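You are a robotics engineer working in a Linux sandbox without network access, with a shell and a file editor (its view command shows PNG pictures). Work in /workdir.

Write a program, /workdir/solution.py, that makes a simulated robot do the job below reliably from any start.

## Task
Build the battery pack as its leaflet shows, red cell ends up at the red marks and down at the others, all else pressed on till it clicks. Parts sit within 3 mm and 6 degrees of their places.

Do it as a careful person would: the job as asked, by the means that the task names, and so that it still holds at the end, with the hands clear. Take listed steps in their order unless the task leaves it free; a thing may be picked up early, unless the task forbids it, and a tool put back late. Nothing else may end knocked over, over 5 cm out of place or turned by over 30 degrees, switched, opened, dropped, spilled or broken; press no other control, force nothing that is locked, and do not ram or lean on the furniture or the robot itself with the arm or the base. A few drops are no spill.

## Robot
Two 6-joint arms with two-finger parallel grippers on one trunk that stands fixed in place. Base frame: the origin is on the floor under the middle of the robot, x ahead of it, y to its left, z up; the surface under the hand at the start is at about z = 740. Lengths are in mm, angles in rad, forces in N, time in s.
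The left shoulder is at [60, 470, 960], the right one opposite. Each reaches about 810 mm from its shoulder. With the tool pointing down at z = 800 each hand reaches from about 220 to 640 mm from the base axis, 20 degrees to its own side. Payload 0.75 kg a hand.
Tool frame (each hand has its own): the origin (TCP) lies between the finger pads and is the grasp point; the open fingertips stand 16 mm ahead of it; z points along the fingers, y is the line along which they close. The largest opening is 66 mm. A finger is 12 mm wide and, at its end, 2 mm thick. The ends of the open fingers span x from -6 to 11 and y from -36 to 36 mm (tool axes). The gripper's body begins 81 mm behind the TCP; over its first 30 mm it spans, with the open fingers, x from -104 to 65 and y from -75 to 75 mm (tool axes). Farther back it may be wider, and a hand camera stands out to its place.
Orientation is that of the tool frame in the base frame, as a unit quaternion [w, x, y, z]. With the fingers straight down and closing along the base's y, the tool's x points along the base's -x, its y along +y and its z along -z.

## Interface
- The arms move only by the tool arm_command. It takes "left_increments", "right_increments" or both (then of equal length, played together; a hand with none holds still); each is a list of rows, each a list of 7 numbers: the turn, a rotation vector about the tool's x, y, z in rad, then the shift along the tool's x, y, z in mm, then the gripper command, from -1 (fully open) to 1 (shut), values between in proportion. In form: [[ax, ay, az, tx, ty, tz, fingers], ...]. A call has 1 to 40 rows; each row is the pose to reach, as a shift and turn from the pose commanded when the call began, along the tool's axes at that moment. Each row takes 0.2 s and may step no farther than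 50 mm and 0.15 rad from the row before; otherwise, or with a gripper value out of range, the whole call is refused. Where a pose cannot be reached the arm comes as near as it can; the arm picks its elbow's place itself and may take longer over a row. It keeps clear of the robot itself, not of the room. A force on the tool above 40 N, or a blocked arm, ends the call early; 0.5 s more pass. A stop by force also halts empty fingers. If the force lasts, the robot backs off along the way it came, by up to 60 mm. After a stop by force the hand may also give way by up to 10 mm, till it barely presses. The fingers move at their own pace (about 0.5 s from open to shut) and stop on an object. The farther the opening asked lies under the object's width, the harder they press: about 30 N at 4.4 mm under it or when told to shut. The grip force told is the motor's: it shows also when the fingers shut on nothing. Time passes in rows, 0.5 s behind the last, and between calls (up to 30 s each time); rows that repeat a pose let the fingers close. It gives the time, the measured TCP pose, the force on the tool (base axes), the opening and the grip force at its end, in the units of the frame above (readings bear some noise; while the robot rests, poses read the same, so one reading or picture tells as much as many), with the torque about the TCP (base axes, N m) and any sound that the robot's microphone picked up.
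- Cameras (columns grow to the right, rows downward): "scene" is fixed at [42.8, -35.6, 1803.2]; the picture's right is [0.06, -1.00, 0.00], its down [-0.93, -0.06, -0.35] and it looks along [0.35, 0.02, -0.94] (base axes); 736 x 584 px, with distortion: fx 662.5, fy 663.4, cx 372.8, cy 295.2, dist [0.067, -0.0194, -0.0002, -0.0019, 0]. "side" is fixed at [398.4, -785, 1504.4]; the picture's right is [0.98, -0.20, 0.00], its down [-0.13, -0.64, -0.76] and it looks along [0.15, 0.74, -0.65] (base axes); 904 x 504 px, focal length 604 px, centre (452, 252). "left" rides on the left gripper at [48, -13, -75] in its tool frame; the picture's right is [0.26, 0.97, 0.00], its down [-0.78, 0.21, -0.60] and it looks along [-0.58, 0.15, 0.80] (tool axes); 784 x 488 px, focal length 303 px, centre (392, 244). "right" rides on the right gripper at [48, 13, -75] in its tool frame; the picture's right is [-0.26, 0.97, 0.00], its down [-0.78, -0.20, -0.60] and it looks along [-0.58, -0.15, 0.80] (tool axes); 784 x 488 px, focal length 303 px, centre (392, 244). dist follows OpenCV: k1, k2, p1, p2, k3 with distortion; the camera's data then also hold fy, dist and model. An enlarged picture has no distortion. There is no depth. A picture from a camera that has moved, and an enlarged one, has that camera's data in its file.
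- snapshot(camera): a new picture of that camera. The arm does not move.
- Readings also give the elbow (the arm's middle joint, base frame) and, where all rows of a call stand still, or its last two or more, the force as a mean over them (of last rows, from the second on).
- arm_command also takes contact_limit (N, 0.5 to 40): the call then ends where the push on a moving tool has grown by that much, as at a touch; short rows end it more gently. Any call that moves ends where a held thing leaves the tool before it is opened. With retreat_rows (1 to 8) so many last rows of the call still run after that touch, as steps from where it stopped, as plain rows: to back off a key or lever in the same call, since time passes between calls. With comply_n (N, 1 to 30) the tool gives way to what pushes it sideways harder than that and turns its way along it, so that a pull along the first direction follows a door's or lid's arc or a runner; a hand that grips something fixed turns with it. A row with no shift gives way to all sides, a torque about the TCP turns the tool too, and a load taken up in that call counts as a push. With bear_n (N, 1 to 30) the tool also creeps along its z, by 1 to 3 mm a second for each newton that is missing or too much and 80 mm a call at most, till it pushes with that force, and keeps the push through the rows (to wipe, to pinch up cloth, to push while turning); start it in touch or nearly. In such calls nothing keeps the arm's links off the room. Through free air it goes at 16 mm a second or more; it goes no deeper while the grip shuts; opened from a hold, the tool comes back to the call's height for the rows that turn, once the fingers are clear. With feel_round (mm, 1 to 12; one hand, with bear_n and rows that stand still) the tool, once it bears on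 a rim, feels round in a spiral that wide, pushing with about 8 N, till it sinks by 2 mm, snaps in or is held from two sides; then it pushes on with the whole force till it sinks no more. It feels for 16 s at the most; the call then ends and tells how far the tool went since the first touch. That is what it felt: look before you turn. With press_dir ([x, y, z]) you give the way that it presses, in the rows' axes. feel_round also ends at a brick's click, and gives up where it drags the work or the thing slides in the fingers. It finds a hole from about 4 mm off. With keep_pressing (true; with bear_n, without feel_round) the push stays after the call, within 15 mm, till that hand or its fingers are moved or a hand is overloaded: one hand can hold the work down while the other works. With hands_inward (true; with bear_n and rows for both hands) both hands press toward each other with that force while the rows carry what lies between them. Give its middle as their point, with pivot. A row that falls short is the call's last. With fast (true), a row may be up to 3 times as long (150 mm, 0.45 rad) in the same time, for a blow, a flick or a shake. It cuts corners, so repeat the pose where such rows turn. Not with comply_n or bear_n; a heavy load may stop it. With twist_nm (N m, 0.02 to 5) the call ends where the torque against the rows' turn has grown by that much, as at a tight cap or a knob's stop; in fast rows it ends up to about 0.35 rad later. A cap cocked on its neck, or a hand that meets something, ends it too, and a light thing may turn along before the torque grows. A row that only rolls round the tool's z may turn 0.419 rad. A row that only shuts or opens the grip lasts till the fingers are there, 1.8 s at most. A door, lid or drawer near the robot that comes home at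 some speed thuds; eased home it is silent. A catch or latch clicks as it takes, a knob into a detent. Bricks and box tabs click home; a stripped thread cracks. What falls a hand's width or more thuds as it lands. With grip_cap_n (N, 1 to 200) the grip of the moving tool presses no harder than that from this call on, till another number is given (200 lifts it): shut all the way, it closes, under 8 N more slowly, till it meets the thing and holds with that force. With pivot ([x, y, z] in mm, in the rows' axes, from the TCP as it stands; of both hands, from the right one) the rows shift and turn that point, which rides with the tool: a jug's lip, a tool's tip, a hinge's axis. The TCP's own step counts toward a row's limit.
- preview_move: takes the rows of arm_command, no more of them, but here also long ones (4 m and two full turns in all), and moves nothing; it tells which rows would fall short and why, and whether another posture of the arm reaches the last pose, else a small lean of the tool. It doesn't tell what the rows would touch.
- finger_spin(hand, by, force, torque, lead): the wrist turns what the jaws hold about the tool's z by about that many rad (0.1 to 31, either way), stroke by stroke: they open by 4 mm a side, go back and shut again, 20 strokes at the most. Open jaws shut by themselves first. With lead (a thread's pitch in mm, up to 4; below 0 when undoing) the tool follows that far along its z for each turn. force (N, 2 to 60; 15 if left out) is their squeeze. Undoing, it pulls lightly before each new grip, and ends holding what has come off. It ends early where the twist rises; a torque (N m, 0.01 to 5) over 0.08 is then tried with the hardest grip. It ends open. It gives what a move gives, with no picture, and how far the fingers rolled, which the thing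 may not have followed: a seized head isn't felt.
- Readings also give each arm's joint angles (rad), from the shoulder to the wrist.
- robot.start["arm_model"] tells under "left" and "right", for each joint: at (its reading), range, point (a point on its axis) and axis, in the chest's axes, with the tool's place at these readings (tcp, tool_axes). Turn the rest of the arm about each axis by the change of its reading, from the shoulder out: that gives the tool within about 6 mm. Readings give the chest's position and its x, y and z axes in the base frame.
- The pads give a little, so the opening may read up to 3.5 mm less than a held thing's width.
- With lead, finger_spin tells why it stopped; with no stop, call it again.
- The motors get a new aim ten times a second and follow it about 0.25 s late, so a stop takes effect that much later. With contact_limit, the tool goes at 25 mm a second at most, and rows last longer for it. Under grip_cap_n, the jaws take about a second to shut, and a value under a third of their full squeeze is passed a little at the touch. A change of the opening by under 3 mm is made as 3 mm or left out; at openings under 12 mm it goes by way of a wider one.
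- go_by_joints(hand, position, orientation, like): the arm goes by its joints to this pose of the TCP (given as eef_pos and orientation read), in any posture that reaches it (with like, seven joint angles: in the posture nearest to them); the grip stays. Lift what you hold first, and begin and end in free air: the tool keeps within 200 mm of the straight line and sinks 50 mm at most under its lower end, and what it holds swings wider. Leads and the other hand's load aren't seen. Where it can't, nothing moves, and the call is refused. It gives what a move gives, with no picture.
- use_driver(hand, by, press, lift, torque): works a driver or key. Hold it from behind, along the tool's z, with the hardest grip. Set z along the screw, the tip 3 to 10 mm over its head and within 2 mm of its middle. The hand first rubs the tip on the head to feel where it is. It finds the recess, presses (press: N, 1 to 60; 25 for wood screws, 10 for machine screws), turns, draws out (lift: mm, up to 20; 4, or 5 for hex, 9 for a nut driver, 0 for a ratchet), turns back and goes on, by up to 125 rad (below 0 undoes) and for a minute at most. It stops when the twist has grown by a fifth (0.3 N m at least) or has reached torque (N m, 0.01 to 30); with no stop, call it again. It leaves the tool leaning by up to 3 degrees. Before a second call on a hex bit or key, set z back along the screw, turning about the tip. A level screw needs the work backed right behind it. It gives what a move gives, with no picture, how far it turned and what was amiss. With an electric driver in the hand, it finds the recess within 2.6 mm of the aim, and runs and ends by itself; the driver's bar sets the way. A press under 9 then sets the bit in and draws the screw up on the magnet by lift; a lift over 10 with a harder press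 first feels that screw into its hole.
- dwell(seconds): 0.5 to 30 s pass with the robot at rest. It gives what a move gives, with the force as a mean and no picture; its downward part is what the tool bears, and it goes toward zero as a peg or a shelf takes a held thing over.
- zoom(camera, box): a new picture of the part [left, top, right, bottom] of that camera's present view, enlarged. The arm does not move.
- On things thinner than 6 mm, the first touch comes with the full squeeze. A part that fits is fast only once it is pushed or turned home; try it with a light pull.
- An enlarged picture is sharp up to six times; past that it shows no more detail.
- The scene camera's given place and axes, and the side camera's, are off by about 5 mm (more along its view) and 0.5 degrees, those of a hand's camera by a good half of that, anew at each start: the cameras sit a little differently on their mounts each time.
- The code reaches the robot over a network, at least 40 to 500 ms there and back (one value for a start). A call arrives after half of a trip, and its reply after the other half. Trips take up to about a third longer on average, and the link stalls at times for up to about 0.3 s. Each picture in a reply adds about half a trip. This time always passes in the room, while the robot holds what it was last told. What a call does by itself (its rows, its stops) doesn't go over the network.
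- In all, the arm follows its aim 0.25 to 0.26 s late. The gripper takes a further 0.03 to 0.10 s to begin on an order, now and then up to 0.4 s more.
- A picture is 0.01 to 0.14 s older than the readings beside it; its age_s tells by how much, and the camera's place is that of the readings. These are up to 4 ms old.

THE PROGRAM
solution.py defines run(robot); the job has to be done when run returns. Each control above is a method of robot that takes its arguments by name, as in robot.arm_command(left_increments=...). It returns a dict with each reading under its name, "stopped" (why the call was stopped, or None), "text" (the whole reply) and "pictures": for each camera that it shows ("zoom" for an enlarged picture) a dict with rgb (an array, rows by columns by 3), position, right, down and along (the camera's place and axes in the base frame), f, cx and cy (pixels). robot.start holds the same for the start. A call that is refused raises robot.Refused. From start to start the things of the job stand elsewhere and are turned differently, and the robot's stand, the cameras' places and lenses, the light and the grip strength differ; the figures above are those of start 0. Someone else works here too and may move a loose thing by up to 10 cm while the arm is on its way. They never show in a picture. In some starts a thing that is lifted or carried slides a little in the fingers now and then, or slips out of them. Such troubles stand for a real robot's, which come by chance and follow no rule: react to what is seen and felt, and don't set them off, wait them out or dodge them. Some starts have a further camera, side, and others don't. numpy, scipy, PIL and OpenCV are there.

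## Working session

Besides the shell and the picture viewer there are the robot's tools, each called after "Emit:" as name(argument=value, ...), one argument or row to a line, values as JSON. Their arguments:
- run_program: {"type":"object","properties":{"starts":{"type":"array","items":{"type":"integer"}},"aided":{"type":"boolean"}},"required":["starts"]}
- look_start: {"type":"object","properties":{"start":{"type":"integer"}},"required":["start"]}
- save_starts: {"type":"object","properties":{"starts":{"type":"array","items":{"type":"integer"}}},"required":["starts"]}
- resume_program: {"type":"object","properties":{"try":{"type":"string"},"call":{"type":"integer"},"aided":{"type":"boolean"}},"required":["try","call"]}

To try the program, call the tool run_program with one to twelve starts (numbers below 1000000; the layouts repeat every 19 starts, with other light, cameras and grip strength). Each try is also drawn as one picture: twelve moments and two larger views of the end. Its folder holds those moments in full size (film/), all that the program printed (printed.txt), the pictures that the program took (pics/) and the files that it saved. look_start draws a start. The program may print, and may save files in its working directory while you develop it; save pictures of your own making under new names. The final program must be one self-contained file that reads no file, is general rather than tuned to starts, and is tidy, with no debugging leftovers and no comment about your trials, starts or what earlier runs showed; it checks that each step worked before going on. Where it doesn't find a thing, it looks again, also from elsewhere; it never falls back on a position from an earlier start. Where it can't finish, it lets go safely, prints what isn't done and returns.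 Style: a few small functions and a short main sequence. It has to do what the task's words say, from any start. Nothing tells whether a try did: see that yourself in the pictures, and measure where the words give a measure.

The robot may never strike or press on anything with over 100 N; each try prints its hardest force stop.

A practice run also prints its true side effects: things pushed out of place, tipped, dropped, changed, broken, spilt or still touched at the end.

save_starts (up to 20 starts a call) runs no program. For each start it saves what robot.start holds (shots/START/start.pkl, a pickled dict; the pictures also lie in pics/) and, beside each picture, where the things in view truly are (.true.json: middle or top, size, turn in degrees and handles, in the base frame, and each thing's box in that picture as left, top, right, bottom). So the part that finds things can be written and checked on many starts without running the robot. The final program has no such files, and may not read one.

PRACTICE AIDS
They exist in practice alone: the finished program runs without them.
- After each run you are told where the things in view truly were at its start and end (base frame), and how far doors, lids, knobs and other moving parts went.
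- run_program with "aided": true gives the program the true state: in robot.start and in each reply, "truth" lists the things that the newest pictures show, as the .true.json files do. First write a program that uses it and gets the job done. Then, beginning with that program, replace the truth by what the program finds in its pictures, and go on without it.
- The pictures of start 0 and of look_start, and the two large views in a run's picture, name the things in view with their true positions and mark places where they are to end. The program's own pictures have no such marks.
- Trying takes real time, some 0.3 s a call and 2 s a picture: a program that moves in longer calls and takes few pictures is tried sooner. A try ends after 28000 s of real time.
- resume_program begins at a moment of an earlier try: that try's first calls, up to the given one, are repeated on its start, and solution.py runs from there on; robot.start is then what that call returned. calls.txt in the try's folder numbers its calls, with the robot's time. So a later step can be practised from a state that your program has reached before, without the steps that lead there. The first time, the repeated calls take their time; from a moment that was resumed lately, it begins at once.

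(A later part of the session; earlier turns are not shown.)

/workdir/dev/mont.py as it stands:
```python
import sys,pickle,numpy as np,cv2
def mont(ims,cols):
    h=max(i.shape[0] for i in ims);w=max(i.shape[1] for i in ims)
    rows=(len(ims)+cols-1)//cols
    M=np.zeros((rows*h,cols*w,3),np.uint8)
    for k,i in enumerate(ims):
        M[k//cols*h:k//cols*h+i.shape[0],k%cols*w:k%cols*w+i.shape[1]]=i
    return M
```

View /workdir/v/a.png

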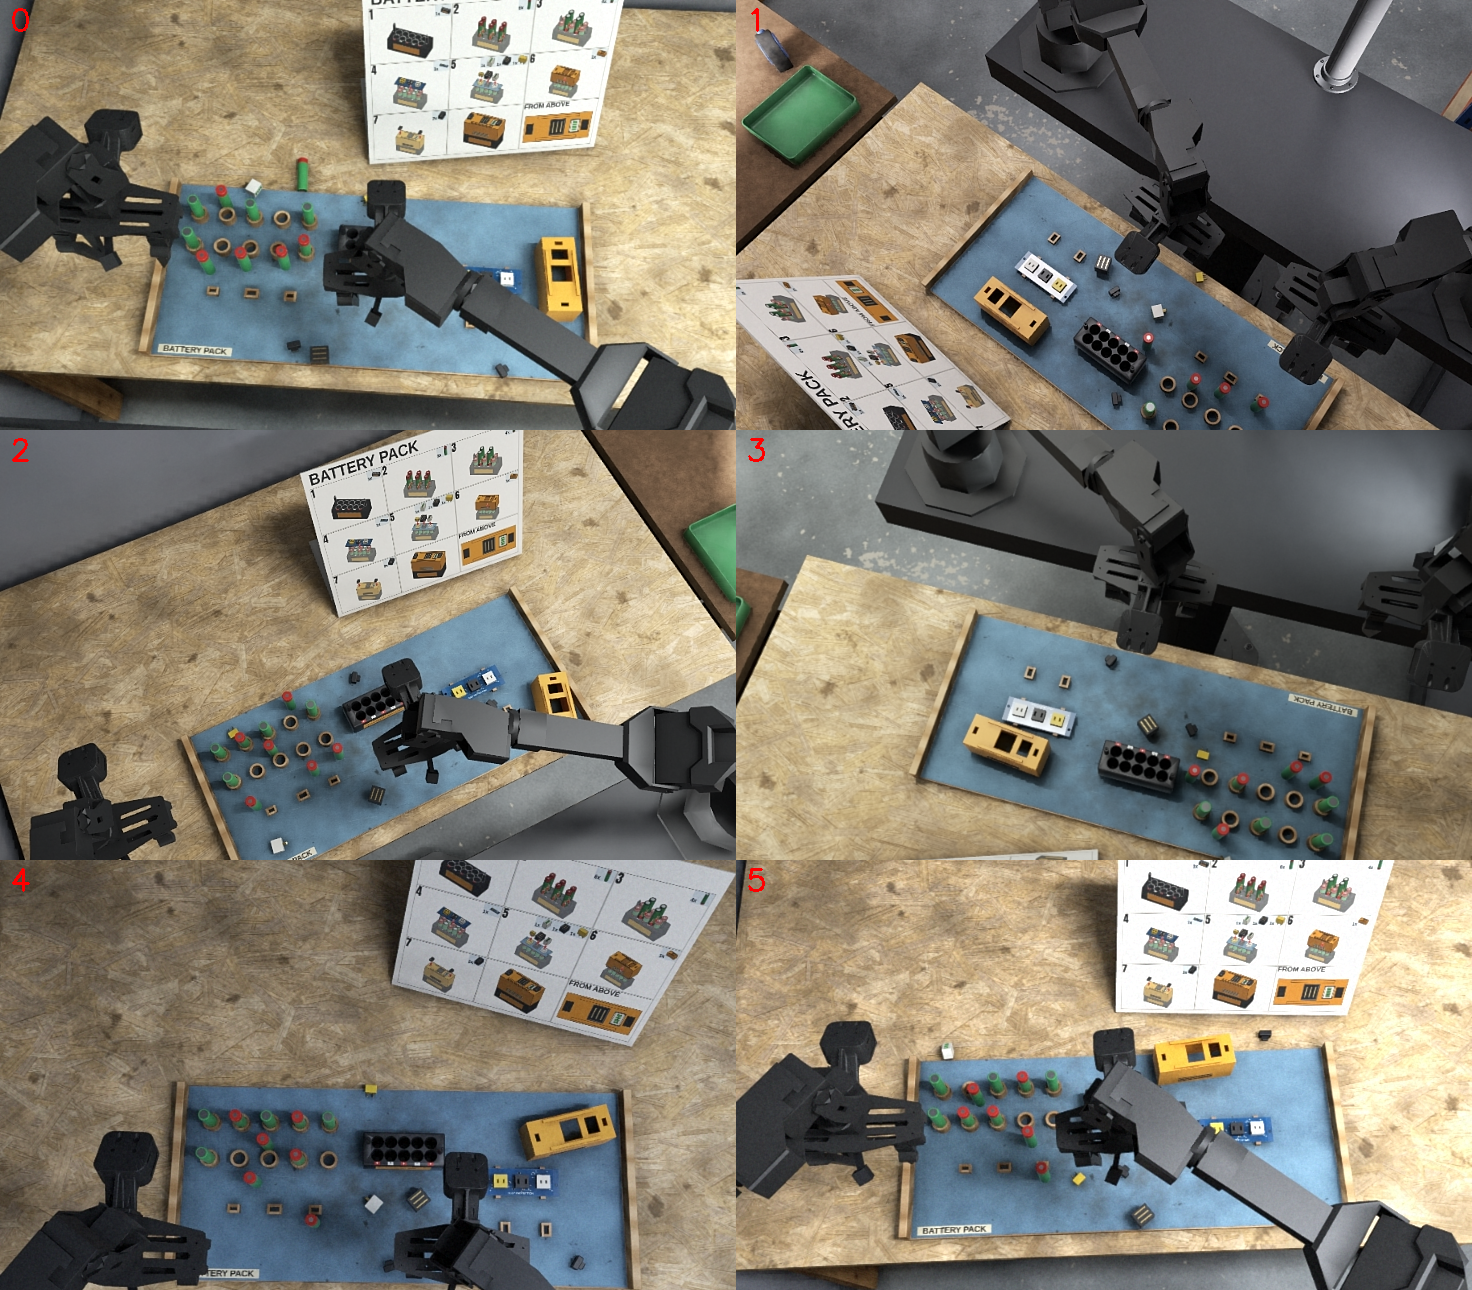

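View /workdir/v/b.png

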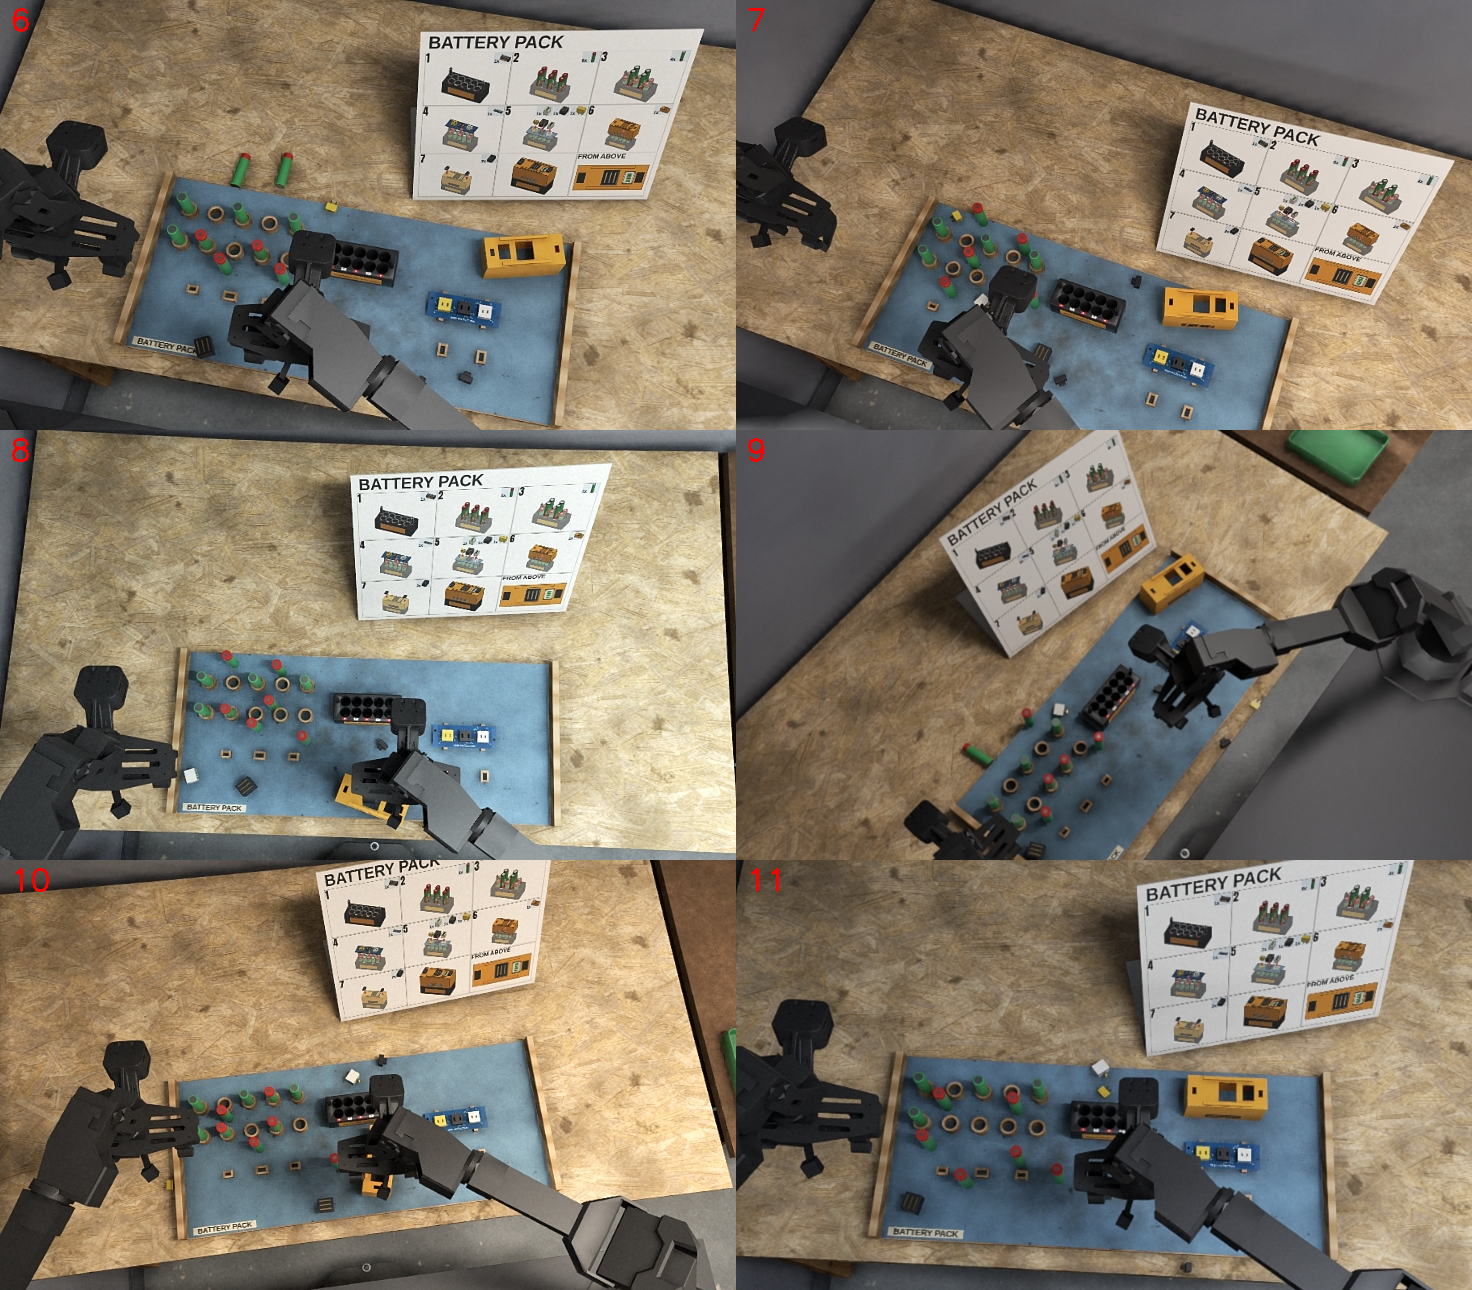

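View /workdir/v/c.png

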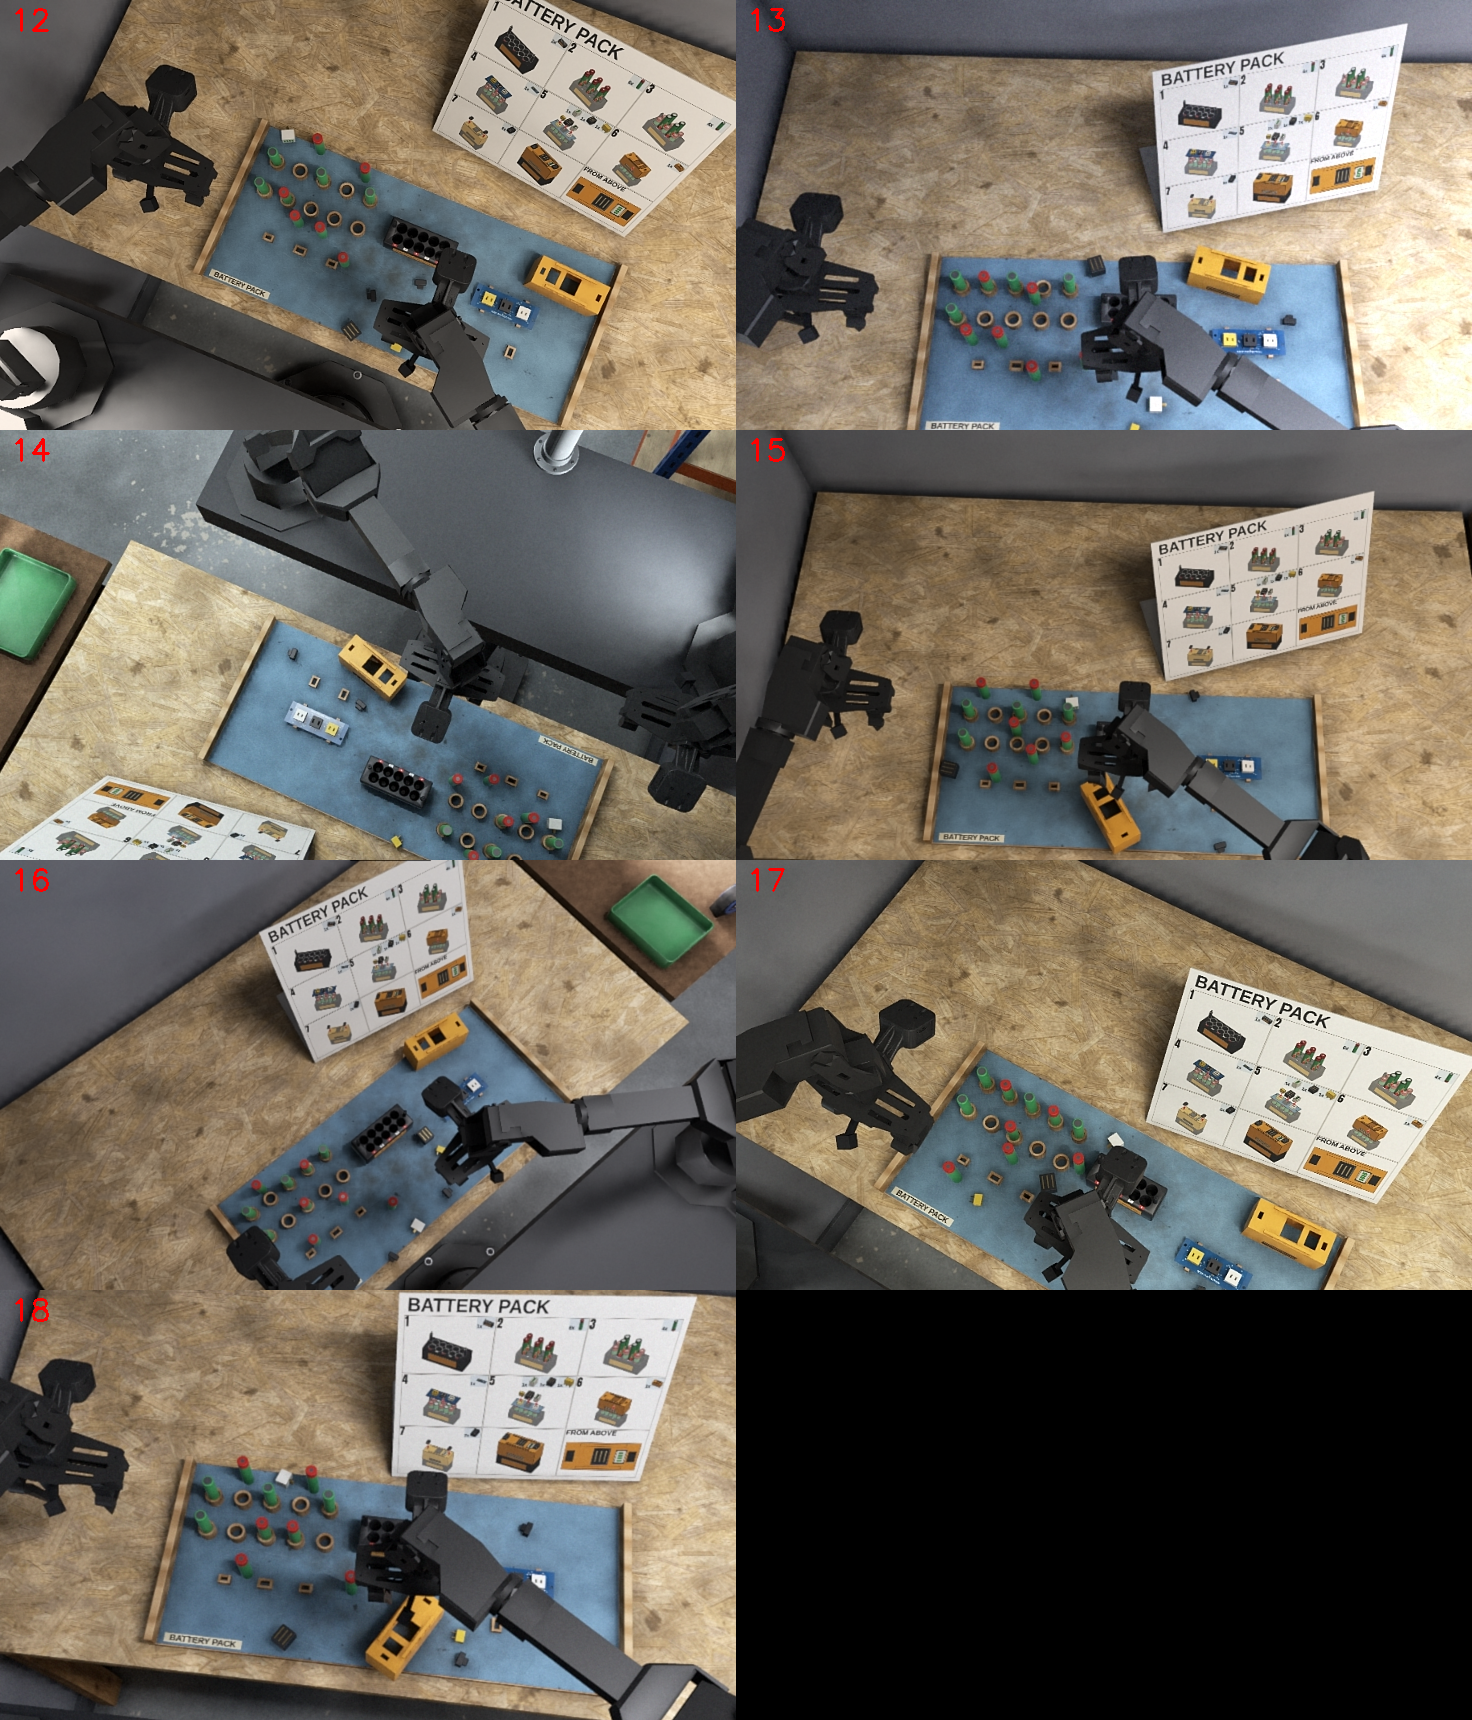

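```bash
cd /workdir; cat > dev/tr.py <<'E'
import json,glob
def truth(i):
    out={}
    for f in glob.glob(f'/workdir/shots/{i}/pics/*.true.json'):
        for t in json.load(open(f))['things']:
            out[(t['name'],tuple(t['centre']))]=t
    return sorted(out.values(),key=lambda t:(t['name'],t['centre']))
if __name__=='__main__':
  for i in range(19):
    T=truth(i)
    print('==',i)
    print(' cells',' '.join('(%d,%d,t%d%s)'%(t['centre'][0],t['centre'][1],t['tilt'],(' yaw%d'%t['yaw'] if t['tilt']==90 else '')) for t in T if 'cell' in t['name']))
    print(' ',' | '.join('%s %s y%d t%d'%(t['name'].split()[-1],[int(c) for c in t['centre']],t['yaw'],t['tilt']) for t in T if 'battery cell' != t['name']))
E
python3 dev/tr.py
```

```text
== 0
 cells (456,252,t0) (466,191,t0) (473,125,t0) (496,90,t0) (496,282,t180) (556,90,t180) (556,186,t180) (556,282,t180) (578,238,t0) (654,113,t90 yaw-85)
  lid [467, -336, 781] y4 t0 | fuse [605, -8, 756] y27 t90 | gauge [618, 199, 759] y-11 t90 | board [466, -220, 767] y-90 t0 | button [327, 94, 758] y-164 t90 | block [313, 50, 765] y7 t0
== 1
 cells (433,239,t0) (452,174,t0) (459,17,t0) (469,125,t0) (496,282,t180) (556,90,t180) (556,186,t180) (556,234,t0) (556,282,t180) (587,132,t0)
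  lid [561, -220, 781] y-90 t0 | fuse [280, 21, 745] y42 t90 | gauge [391, -2, 759] y105 t90 | board [466, -220, 767] y-90 t0 | button [572, 31, 758] y132 t90 | block [381, -144, 765] y108 t0
== 2
 cells (437,262,t0) (449,136,t0) (458,80,t0) (496,282,t180) (519,192,t0) (556,90,t180) (556,186,t180) (556,234,t0) (556,282,t180) (591,123,t0)
  lid [351, -334, 781] y-18 t0 | fuse [590, 248, 756] y-81 t90 | gauge [350, 251, 759] y-79 t90 | board [466, -220, 767] y-90 t0 | button [586, -17, 758] y-122 t90 | block [353, 50, 765] y-133 t0
== 3
 cells (454,217,t0) (459,265,t0) (496,138,t0) (496,282,t180) (503,60,t0) (556,90,t180) (556,186,t180) (556,282,t180) (583,124,t0) (613,259,t0)
  lid [534, -252, 781] y84 t0 | fuse [455, 72, 756] y89 t90 | gauge [627, 146, 756] y0 t110 | board [466, -220, 767] y-90 t0 | button [419, 44, 758] y126 t90 | block [436, -32, 765] y139 t0
== 4
 cells (396,111,t0) (459,207,t0) (496,138,t0) (496,282,t180) (520,190,t0) (556,90,t180) (556,138,t0) (556,186,t180) (556,234,t0) (556,282,t180)
  lid [544, -290, 781] y-76 t0 | fuse [614, 24, 756] y88 t90 | gauge [429, 19, 759] y40 t90 | board [466, -220, 767] y-90 t0 | button [338, -310, 758] y-121 t90 | block [433, -55, 765] y-140 t0
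== 5
 cells (397,57,t0) (459,79,t0) (496,136,t0) (496,184,t0) (496,232,t180) (538,169,t0) (556,40,t180) (556,88,t0) (556,136,t180) (556,232,t180)
  lid [592, -204, 781] y-83 t0 | fuse [394, 3, 756] y-45 t90 | gauge [634, 227, 752] y-84 t36 | board [466, -270, 767] y-90 t0 | button [403, -76, 758] y-45 t90 | block [322, -103, 765] y-143 t0
== 6
 cells (462,193,t0) (463,92,t0) (496,138,t0) (496,234,t0) (496,282,t180) (556,90,t180) (556,186,t180) (556,282,t180) (655,218,t90 yaw85) (670,140,t90 yaw88)
  lid [572, -300, 781] y104 t0 | fuse [614, 39, 756] y-99 t90 | gauge [413, -3, 759] y-62 t90 | board [466, -220, 767] y-90 t0 | button [354, -241, 758] y-12 t90 | block [320, 191, 765] y117 t0
== 7
 cells (449,67,t0) (453,169,t0) (486,17,t0) (496,232,t180) (521,154,t0) (556,40,t180) (556,136,t180) (556,232,t180) (580,74,t0) (609,176,t0)
  lid [573, -273, 781] y-74 t0 | fuse [599, 230, 756] y52 t90 | gauge [454, 104, 759] y-72 t90 | board [466, -270, 767] y-90 t0 | button [367, -83, 758] y-138 t90 | block [398, -35, 765] y-94 t0
== 8
 cells (450,138,t0) (471,233,t0) (496,284,t0) (496,332,t180) (515,205,t0) (556,140,t180) (556,236,t180) (556,332,t180) (584,193,t0) (598,288,t0)
  lid [338, 3, 781] y-108 t0 | fuse [293, -103, 750] y-5 t90 | gauge [372, 356, 759] y88 t90 | board [466, -170, 767] y-90 t0 | button [443, -10, 758] y134 t90 | block [355, 244, 765] y42 t0
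== 9
 cells (460,238,t0) (472,62,t0) (496,138,t0) (496,186,t0) (496,282,t180) (556,90,t180) (556,186,t180) (556,282,t180) (614,109,t0) (654,224,t90 yaw94)
  lid [566, -315, 781] y-106 t0 | fuse [273, -211, 745] y1 t90 | gauge [578, 51, 759] y-134 t90 | board [466, -220, 767] y-90 t0 | button [277, -101, 747] y148 t90 | block [435, 301, 765] y-67 t0
== 10
 cells (410,29,t0) (461,176,t0) (496,138,t0) (496,234,t0) (496,282,t180) (530,231,t0) (556,90,t180) (556,138,t0) (556,186,t180) (556,282,t180)
  lid [398, -56, 781] y166 t0 | fuse [412, 359, 745] y-6 t90 | gauge [580, -28, 759] y-118 t90 | board [466, -220, 767] y-90 t0 | button [611, -91, 758] y-81 t90 | block [329, 58, 765] y-1 t0
== 11
 cells (398,198,t0) (414,48,t0) (440,115,t0) (459,265,t0) (496,282,t180) (530,128,t0) (531,247,t0) (556,90,t180) (556,186,t180) (556,282,t180)
  lid [561, -220, 781] y-90 t0 | fuse [572, -20, 756] y-136 t90 | gauge [609, -12, 759] y-34 t90 | board [466, -220, 767] y-90 t0 | button [351, -264, 758] y173 t90 | block [357, 278, 765] y-103 t0
== 12
 cells (428,89,t0) (463,149,t0) (465,199,t0) (496,234,t0) (496,282,t180) (556,90,t180) (556,186,t180) (556,282,t180) (595,116,t0) (612,217,t0)
  lid [540, -305, 781] y86 t0 | fuse [322, -62, 756] y-90 t90 | gauge [616, 286, 759] y18 t90 | board [466, -220, 767] y-90 t0 | button [444, -59, 758] y-160 t90 | block [313, 26, 765] y151 t0
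== 13
 cells (400,142,t0) (421,57,t0) (457,202,t0) (460,254,t0) (496,282,t180) (537,151,t0) (556,90,t180) (556,186,t180) (556,234,t0) (556,282,t180)
  lid [582, -187, 781] y-106 t0 | fuse [311, -29, 756] y163 t90 | gauge [354, -64, 759] y-60 t90 | board [466, -220, 767] y-90 t0 | button [279, 18, 749] y-156 t48 | block [599, 45, 765] y-71 t0
== 14
 cells (435,134,t0) (462,72,t0) (471,226,t0) (496,186,t0) (496,282,t180) (556,90,t180) (556,186,t180) (556,282,t180) (579,151,t0) (602,216,t0)
  lid [325, -161, 781] y74 t0 | fuse [610, 18, 756] y59 t90 | gauge [464, 280, 759] y22 t90 | board [466, -220, 767] y-90 t0 | button [399, -156, 758] y-17 t90 | block [597, 263, 765] y-9 t0
== 15
 cells (430,221,t0) (469,153,t0) (496,90,t0) (496,282,t180) (522,189,t0) (556,90,t180) (556,186,t180) (556,282,t180) (602,259,t0) (603,157,t0)
  lid [362, 2, 781] y31 t0 | fuse [413, -234, 756] y-30 t90 | gauge [592, 87, 759] y16 t90 | board [466, -220, 767] y-90 t0 | button [311, -202, 758] y-164 t90 | block [438, 309, 765] y-12 t0
== 16
 cells (384,52,t0) (429,217,t0) (455,121,t0) (496,186,t0) (496,282,t180) (556,90,t180) (556,138,t0) (556,186,t180) (556,282,t180) (585,236,t0)
  lid [594, -255, 781] y81 t0 | fuse [404, -103, 756] y28 t90 | gauge [317, 43, 759] y83 t90 | board [466, -220, 767] y-90 t0 | button [303, 120, 758] y164 t90 | block [450, -98, 765] y89 t0
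== 17
 cells (385,234,t0) (461,168,t0) (496,186,t0) (496,282,t180) (504,58,t0) (556,90,t180) (556,138,t0) (556,186,t180) (556,234,t0) (556,282,t180)
  lid [572, -299, 781] y-87 t0 | fuse [368, 183, 756] y23 t90 | gauge [574, 30, 759] y122 t90 | board [466, -220, 767] y-90 t0 | button [422, -220, 758] y11 t90 | block [451, 88, 765] y129 t0
== 18
 cells (424,38,t0) (432,207,t0) (496,138,t0) (496,186,t0) (496,282,t180) (556,90,t180) (556,186,t180) (556,282,t180) (595,123,t0) (598,234,t0)
  lid [354, -54, 781] y150 t0 | fuse [366, -136, 756] y-6 t90 | gauge [603, 170, 759] y-87 t90 | board [466, -220, 767] y-90 t0 | button [328, -146, 758] y-108 t90 | block [329, 130, 765] y59 t0
```

```bash
cd /workdir; cat > solution.py <<'E'
import numpy as np, cv2, pickle
def run(robot):
    s=robot.start
    print({k:v for k,v in s.items() if k not in('pictures','arm_model','text')})
    print([m for m in dir(robot) if not m.startswith('_')])
    r=robot.zoom(camera='scene',box=[360,0,620,170]); print(r['text'], {a:(b.shape if a=='rgb' else b) for a,b in r['pictures']['zoom'].items()}, list(r))
    for b in ([360,0,460,60],[440,0,540,60],[520,0,620,60],[360,50,460,110],[440,50,540,110],[520,50,620,110],[360,105,460,165],[440,105,540,165],[510,95,610,155]):
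        r=robot.zoom(camera='scene',box=b)
    r=robot.zoom(camera='right',box=[360,180,520,300]); print(r['text'], {a:(b.shape if a=='rgb' else b) for a,b in r['pictures']['zoom'].items()})
    r=robot.zoom(camera='right',box=[200,180,360,280])
    r=robot.zoom(camera='right',box=[470,0,600,60])
    r=robot.zoom(camera='side',box=[360,320,510,490])
    r=robot.zoom(camera='side',box=[380,150,520,330])
    r=robot.snapshot(camera='left'); print(r['text'])
E
```

```text
(no output)
```

Emit:
run_program(
  starts=[0],
  aided=true,
)

```text
start 0: the program ran to its end; ended at 3 s after 16 calls; force stops 0; side effects: none; picture: runs/002_start0/film.png
truly, at the start (base frame, mm): battery cell middle [578.0, 238.0, 783.0], turned -18.0 degrees; battery cell middle [556.0, 90.0, 783.0], turned -90.0 degrees; battery cell middle [473.0, 125.0, 783.0], turned 41.0 degrees; battery cell middle [496.0, 282.0, 783.0], turned -90.0 degrees; battery cell middle [654.0, 113.0, 749.0], turned -85.0 degrees; battery cell middle [466.0, 191.0, 783.0], turned 149.0 degrees; battery cell middle [556.0, 186.0, 783.0], turned -90.0 degrees; battery cell middle [496.0, 90.0, 783.0], turned -90.0 degrees; battery cell middle [556.0, 282.0, 783.0], turned -90.0 degrees; battery cell middle [456.0, 252.0, 783.0], turned -130.0 degrees; protection board middle [466.0, -220.0, 767.0], turned -90.0 degrees; blade fuse middle [605.0, -8.0, 756.0], turned 27.0 degrees; terminal block middle [313.0, 50.0, 765.0], turned 7.0 degrees; charge gauge middle [618.0, 199.0, 759.0], turned -11.0 degrees; battery lid middle [467.0, -336.0, 781.0], turned 4.0 degrees; release button middle [327.0, 94.0, 758.0], turned -164.0 degrees
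truly, at the end (base frame, mm): battery cell middle [578.0, 238.0, 783.0], turned -18.0 degrees; battery cell middle [556.0, 90.0, 783.0], turned -90.0 degrees; battery cell middle [473.0, 125.0, 783.0], turned 41.0 degrees; battery cell middle [496.0, 282.0, 783.0], turned -90.0 degrees; battery cell middle [654.0, 113.0, 749.0], turned -85.0 degrees; battery cell middle [466.0, 191.0, 783.0], turned 149.0 degrees; battery cell middle [556.0, 186.0, 783.0], turned -90.0 degrees; battery cell middle [496.0, 90.0, 783.0], turned -90.0 degrees; battery cell middle [556.0, 282.0, 783.0], turned -90.0 degrees; battery cell middle [456.0, 252.0, 783.0], turned -130.0 degrees; protection board middle [466.0, -220.0, 767.0], turned -90.0 degrees; blade fuse middle [605.0, -8.0, 756.0], turned 27.0 degrees; terminal block middle [313.0, 50.0, 765.0], turned 7.0 degrees; charge gauge middle [618.0, 199.0, 759.0], turned -11.0 degrees; battery lid middle [467.0, -336.0, 781.0], turned 4.0 degrees; release button middle [327.0, 94.0, 758.0], turned -164.0 degrees
.0], 'yaw': -90.0, 'tilt': 180, 'foot_top_z': [751.0, 816.0]}, {'name': 'battery cell', 'centre': [654.0, 113.0, 749.0], 'size': [18.0, 18.0, 65.0], 'yaw': -85.0, 'tilt': 90, 'foot_top_z': [738.0, 760.0]}, {'name': 'battery cell', 'centre': [466.0, 191.0, 783.0], 'size': [18.0, 18.0, 65.0], 'yaw': 149.0, 'tilt': 0, 'foot_top_z': [751.0, 816.0]}, {'name': 'battery cell', 'centre': [556.0, 186.0, 783.0], 'size': [18.0, 18.0, 65.0], 'yaw': -90.0, 'tilt': 180, 'foot_top_z': [751.0, 816.0]}, {'name': 'battery cell', 'centre': [496.0, 90.0, 783.0], 'size': [18.0, 18.0, 65.0], 'yaw': -90.0, 'tilt': 0, 'foot_top_z': [751.0, 816.0]}, {'name': 'battery cell', 'centre': [556.0, 282.0, 783.0], 'size': [18.0, 18.0, 65.0], 'yaw': -90.0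, 'tilt': 180, 'foot_top_z': [751.0, 816.0]}, {'name': 'battery cell', 'centre': [456.0, 252.0, 783.0], 'size': [18.0, 18.0, 65.0], 'yaw': -130.0, 'tilt': 0, 'foot_top_z': [751.0, 816.0]}, {'name': 'protection board', 'centre': [466.0, -220.0, 767.0], 'size': [122.0, 44.0, 12.0], 'yaw': -90.0, 'tilt': 0, 'foot_top_z': [761.0, 773.0]}, {'name': 'blade fuse', 'centre': [605.0, -8.0, 756.0], 'size': [19.0, 10.0, 21.0], 'yaw': 27.0, 'tilt': 90, 'foot_top_z': [751.0, 761.0]}, {'name': 'terminal block', 'centre': [313.0, 50.0, 765.0], 'size': [26.0, 30.0, 29.0], 'yaw': 7.0, 'tilt': 0, 'foot_top_z': [751.0, 780.0]}, {'name': 'charge gauge', 'centre': [618.0, 199.0, 759.0], 'size': [16.0, 24.0, 28.0], 'yaw': -11.0, 'tilt': 90, 'foot_top_z': [751.0, 767.0]}, {'name': 'battery lid', 'centre': [467.0, -336.0, 781.0], 'size': [130.0, 54.0, 60.0], 'yaw': 4.0, 'tilt': 0, 'foot_top_z': [751.0, 811.0]}, {'name': 'release button', 'centre': [327.0, 94.0, 758.0], 'size': [14.0, 22.0, 17.0], 'yaw': -164.0, 'tilt': 90, 'foot_top_z': [751.0, 765.0]}]}
['Refused', 'start']
2.85 times; it has an f, cx and cy of its own {'position': array([  42.8,  -35.6, 1803.2]), 'right': array([ 0.0638, -0.998 ,  0.    ]), 'down': array([-0.9338, -0.0597, -0.3528]), 'along': array([ 0.352 ,  0.0225, -0.9357]), 'f': 1891.1, 'cx': 36.3, 'cy': 832.4, 'age_s': 0.029, 'rgb': (582, 736, 3)} ['stopped', 'text', '2.85 times; it has an f, cx and cy of its own', 'truth', 'pictures']
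4.07 times; it has an f, cx and cy of its own {'position': array([ 299. ,  -41.3, 1051.9]), 'right': array([ 0.2522,  0.9676, -0.0129]), 'down': array([ 0.7825, -0.196 ,  0.5909]), 'along': array([ 0.5692, -0.159 , -0.8066]), 'f': 1233.4, 'cx': 196.8, 'cy': 260.3, 'age_s': 0.036, 'rgb': (488, 784, 3)}
taken
```

```bash
cd /workdir; ls -R runs | head -80; cat runs/002_start0/calls.txt; cd runs/002_start0/pics; python3 -c "
import sys;sys.path.insert(0,'/workdir/dev')
from mont import *
import glob
f=sorted(glob.glob('*zoom*.png'));print(f)
ims=[cv2.imread(x) for x in f]
cv2.imwrite('/workdir/v/a.png',mont([cv2.resize(i,None,fx=.8,fy=.8) for i in ims[1:10]],3))
cv2.imwrite('/workdir/v/b.png',mont(ims[10:],2))
"
```

```text
runs:
002_start0

runs/002_start0:
calls.txt
film
film.png
pics
printed.txt
solution.py

runs/002_start0/film:
00_0s.png
01_0s.png
02_0s.png
03_0s.png
04_0s.png
05_0s.png
06_3s.png
07_3s.png
08_3s.png
09_3s.png
10_3s.png
11_3s.png

runs/002_start0/pics:
000_left.json
000_left.png
000_right.json
000_right.png
000_scene.json
000_scene.png
000_side.json
000_side.png
001_zoom.json
001_zoom.png
002_zoom.json
002_zoom.png
003_zoom.json
003_zoom.png
004_zoom.json
004_zoom.png
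005_zoom.json
005_zoom.png
006_zoom.json
006_zoom.png
007_zoom.json
007_zoom.png
008_zoom.json
008_zoom.png
009_zoom.json
009_zoom.png
010_zoom.json
010_zoom.png
011_zoom.json
011_zoom.png
012_zoom.json
012_zoom.png
013_zoom.json
013_zoom.png
014_zoom.json
014_zoom.png
015_zoom.json
015_zoom.png
016_left.json
016_left.png
1 0.1 s zoom
2 0.2 s zoom
3 0.4 s zoom
4 0.6 s zoom
5 0.7 s zoom
6 0.9 s zoom
7 1.0 s zoom
8 1.2 s zoom
9 1.4 s zoom
10 1.5 s zoom
11 1.7 s zoom
12 1.8 s zoom
13 2.0 s zoom
14 2.1 s zoom
15 2.3 s zoom
16 2.5 s snapshot
['001_zoom.png', '002_zoom.png', '003_zoom.png', '004_zoom.png', '005_zoom.png', '006_zoom.png', '007_zoom.png', '008_zoom.png', '009_zoom.png', '010_zoom.png', '011_zoom.png', '012_zoom.png', '013_zoom.png', '014_zoom.png', '015_zoom.png']
```

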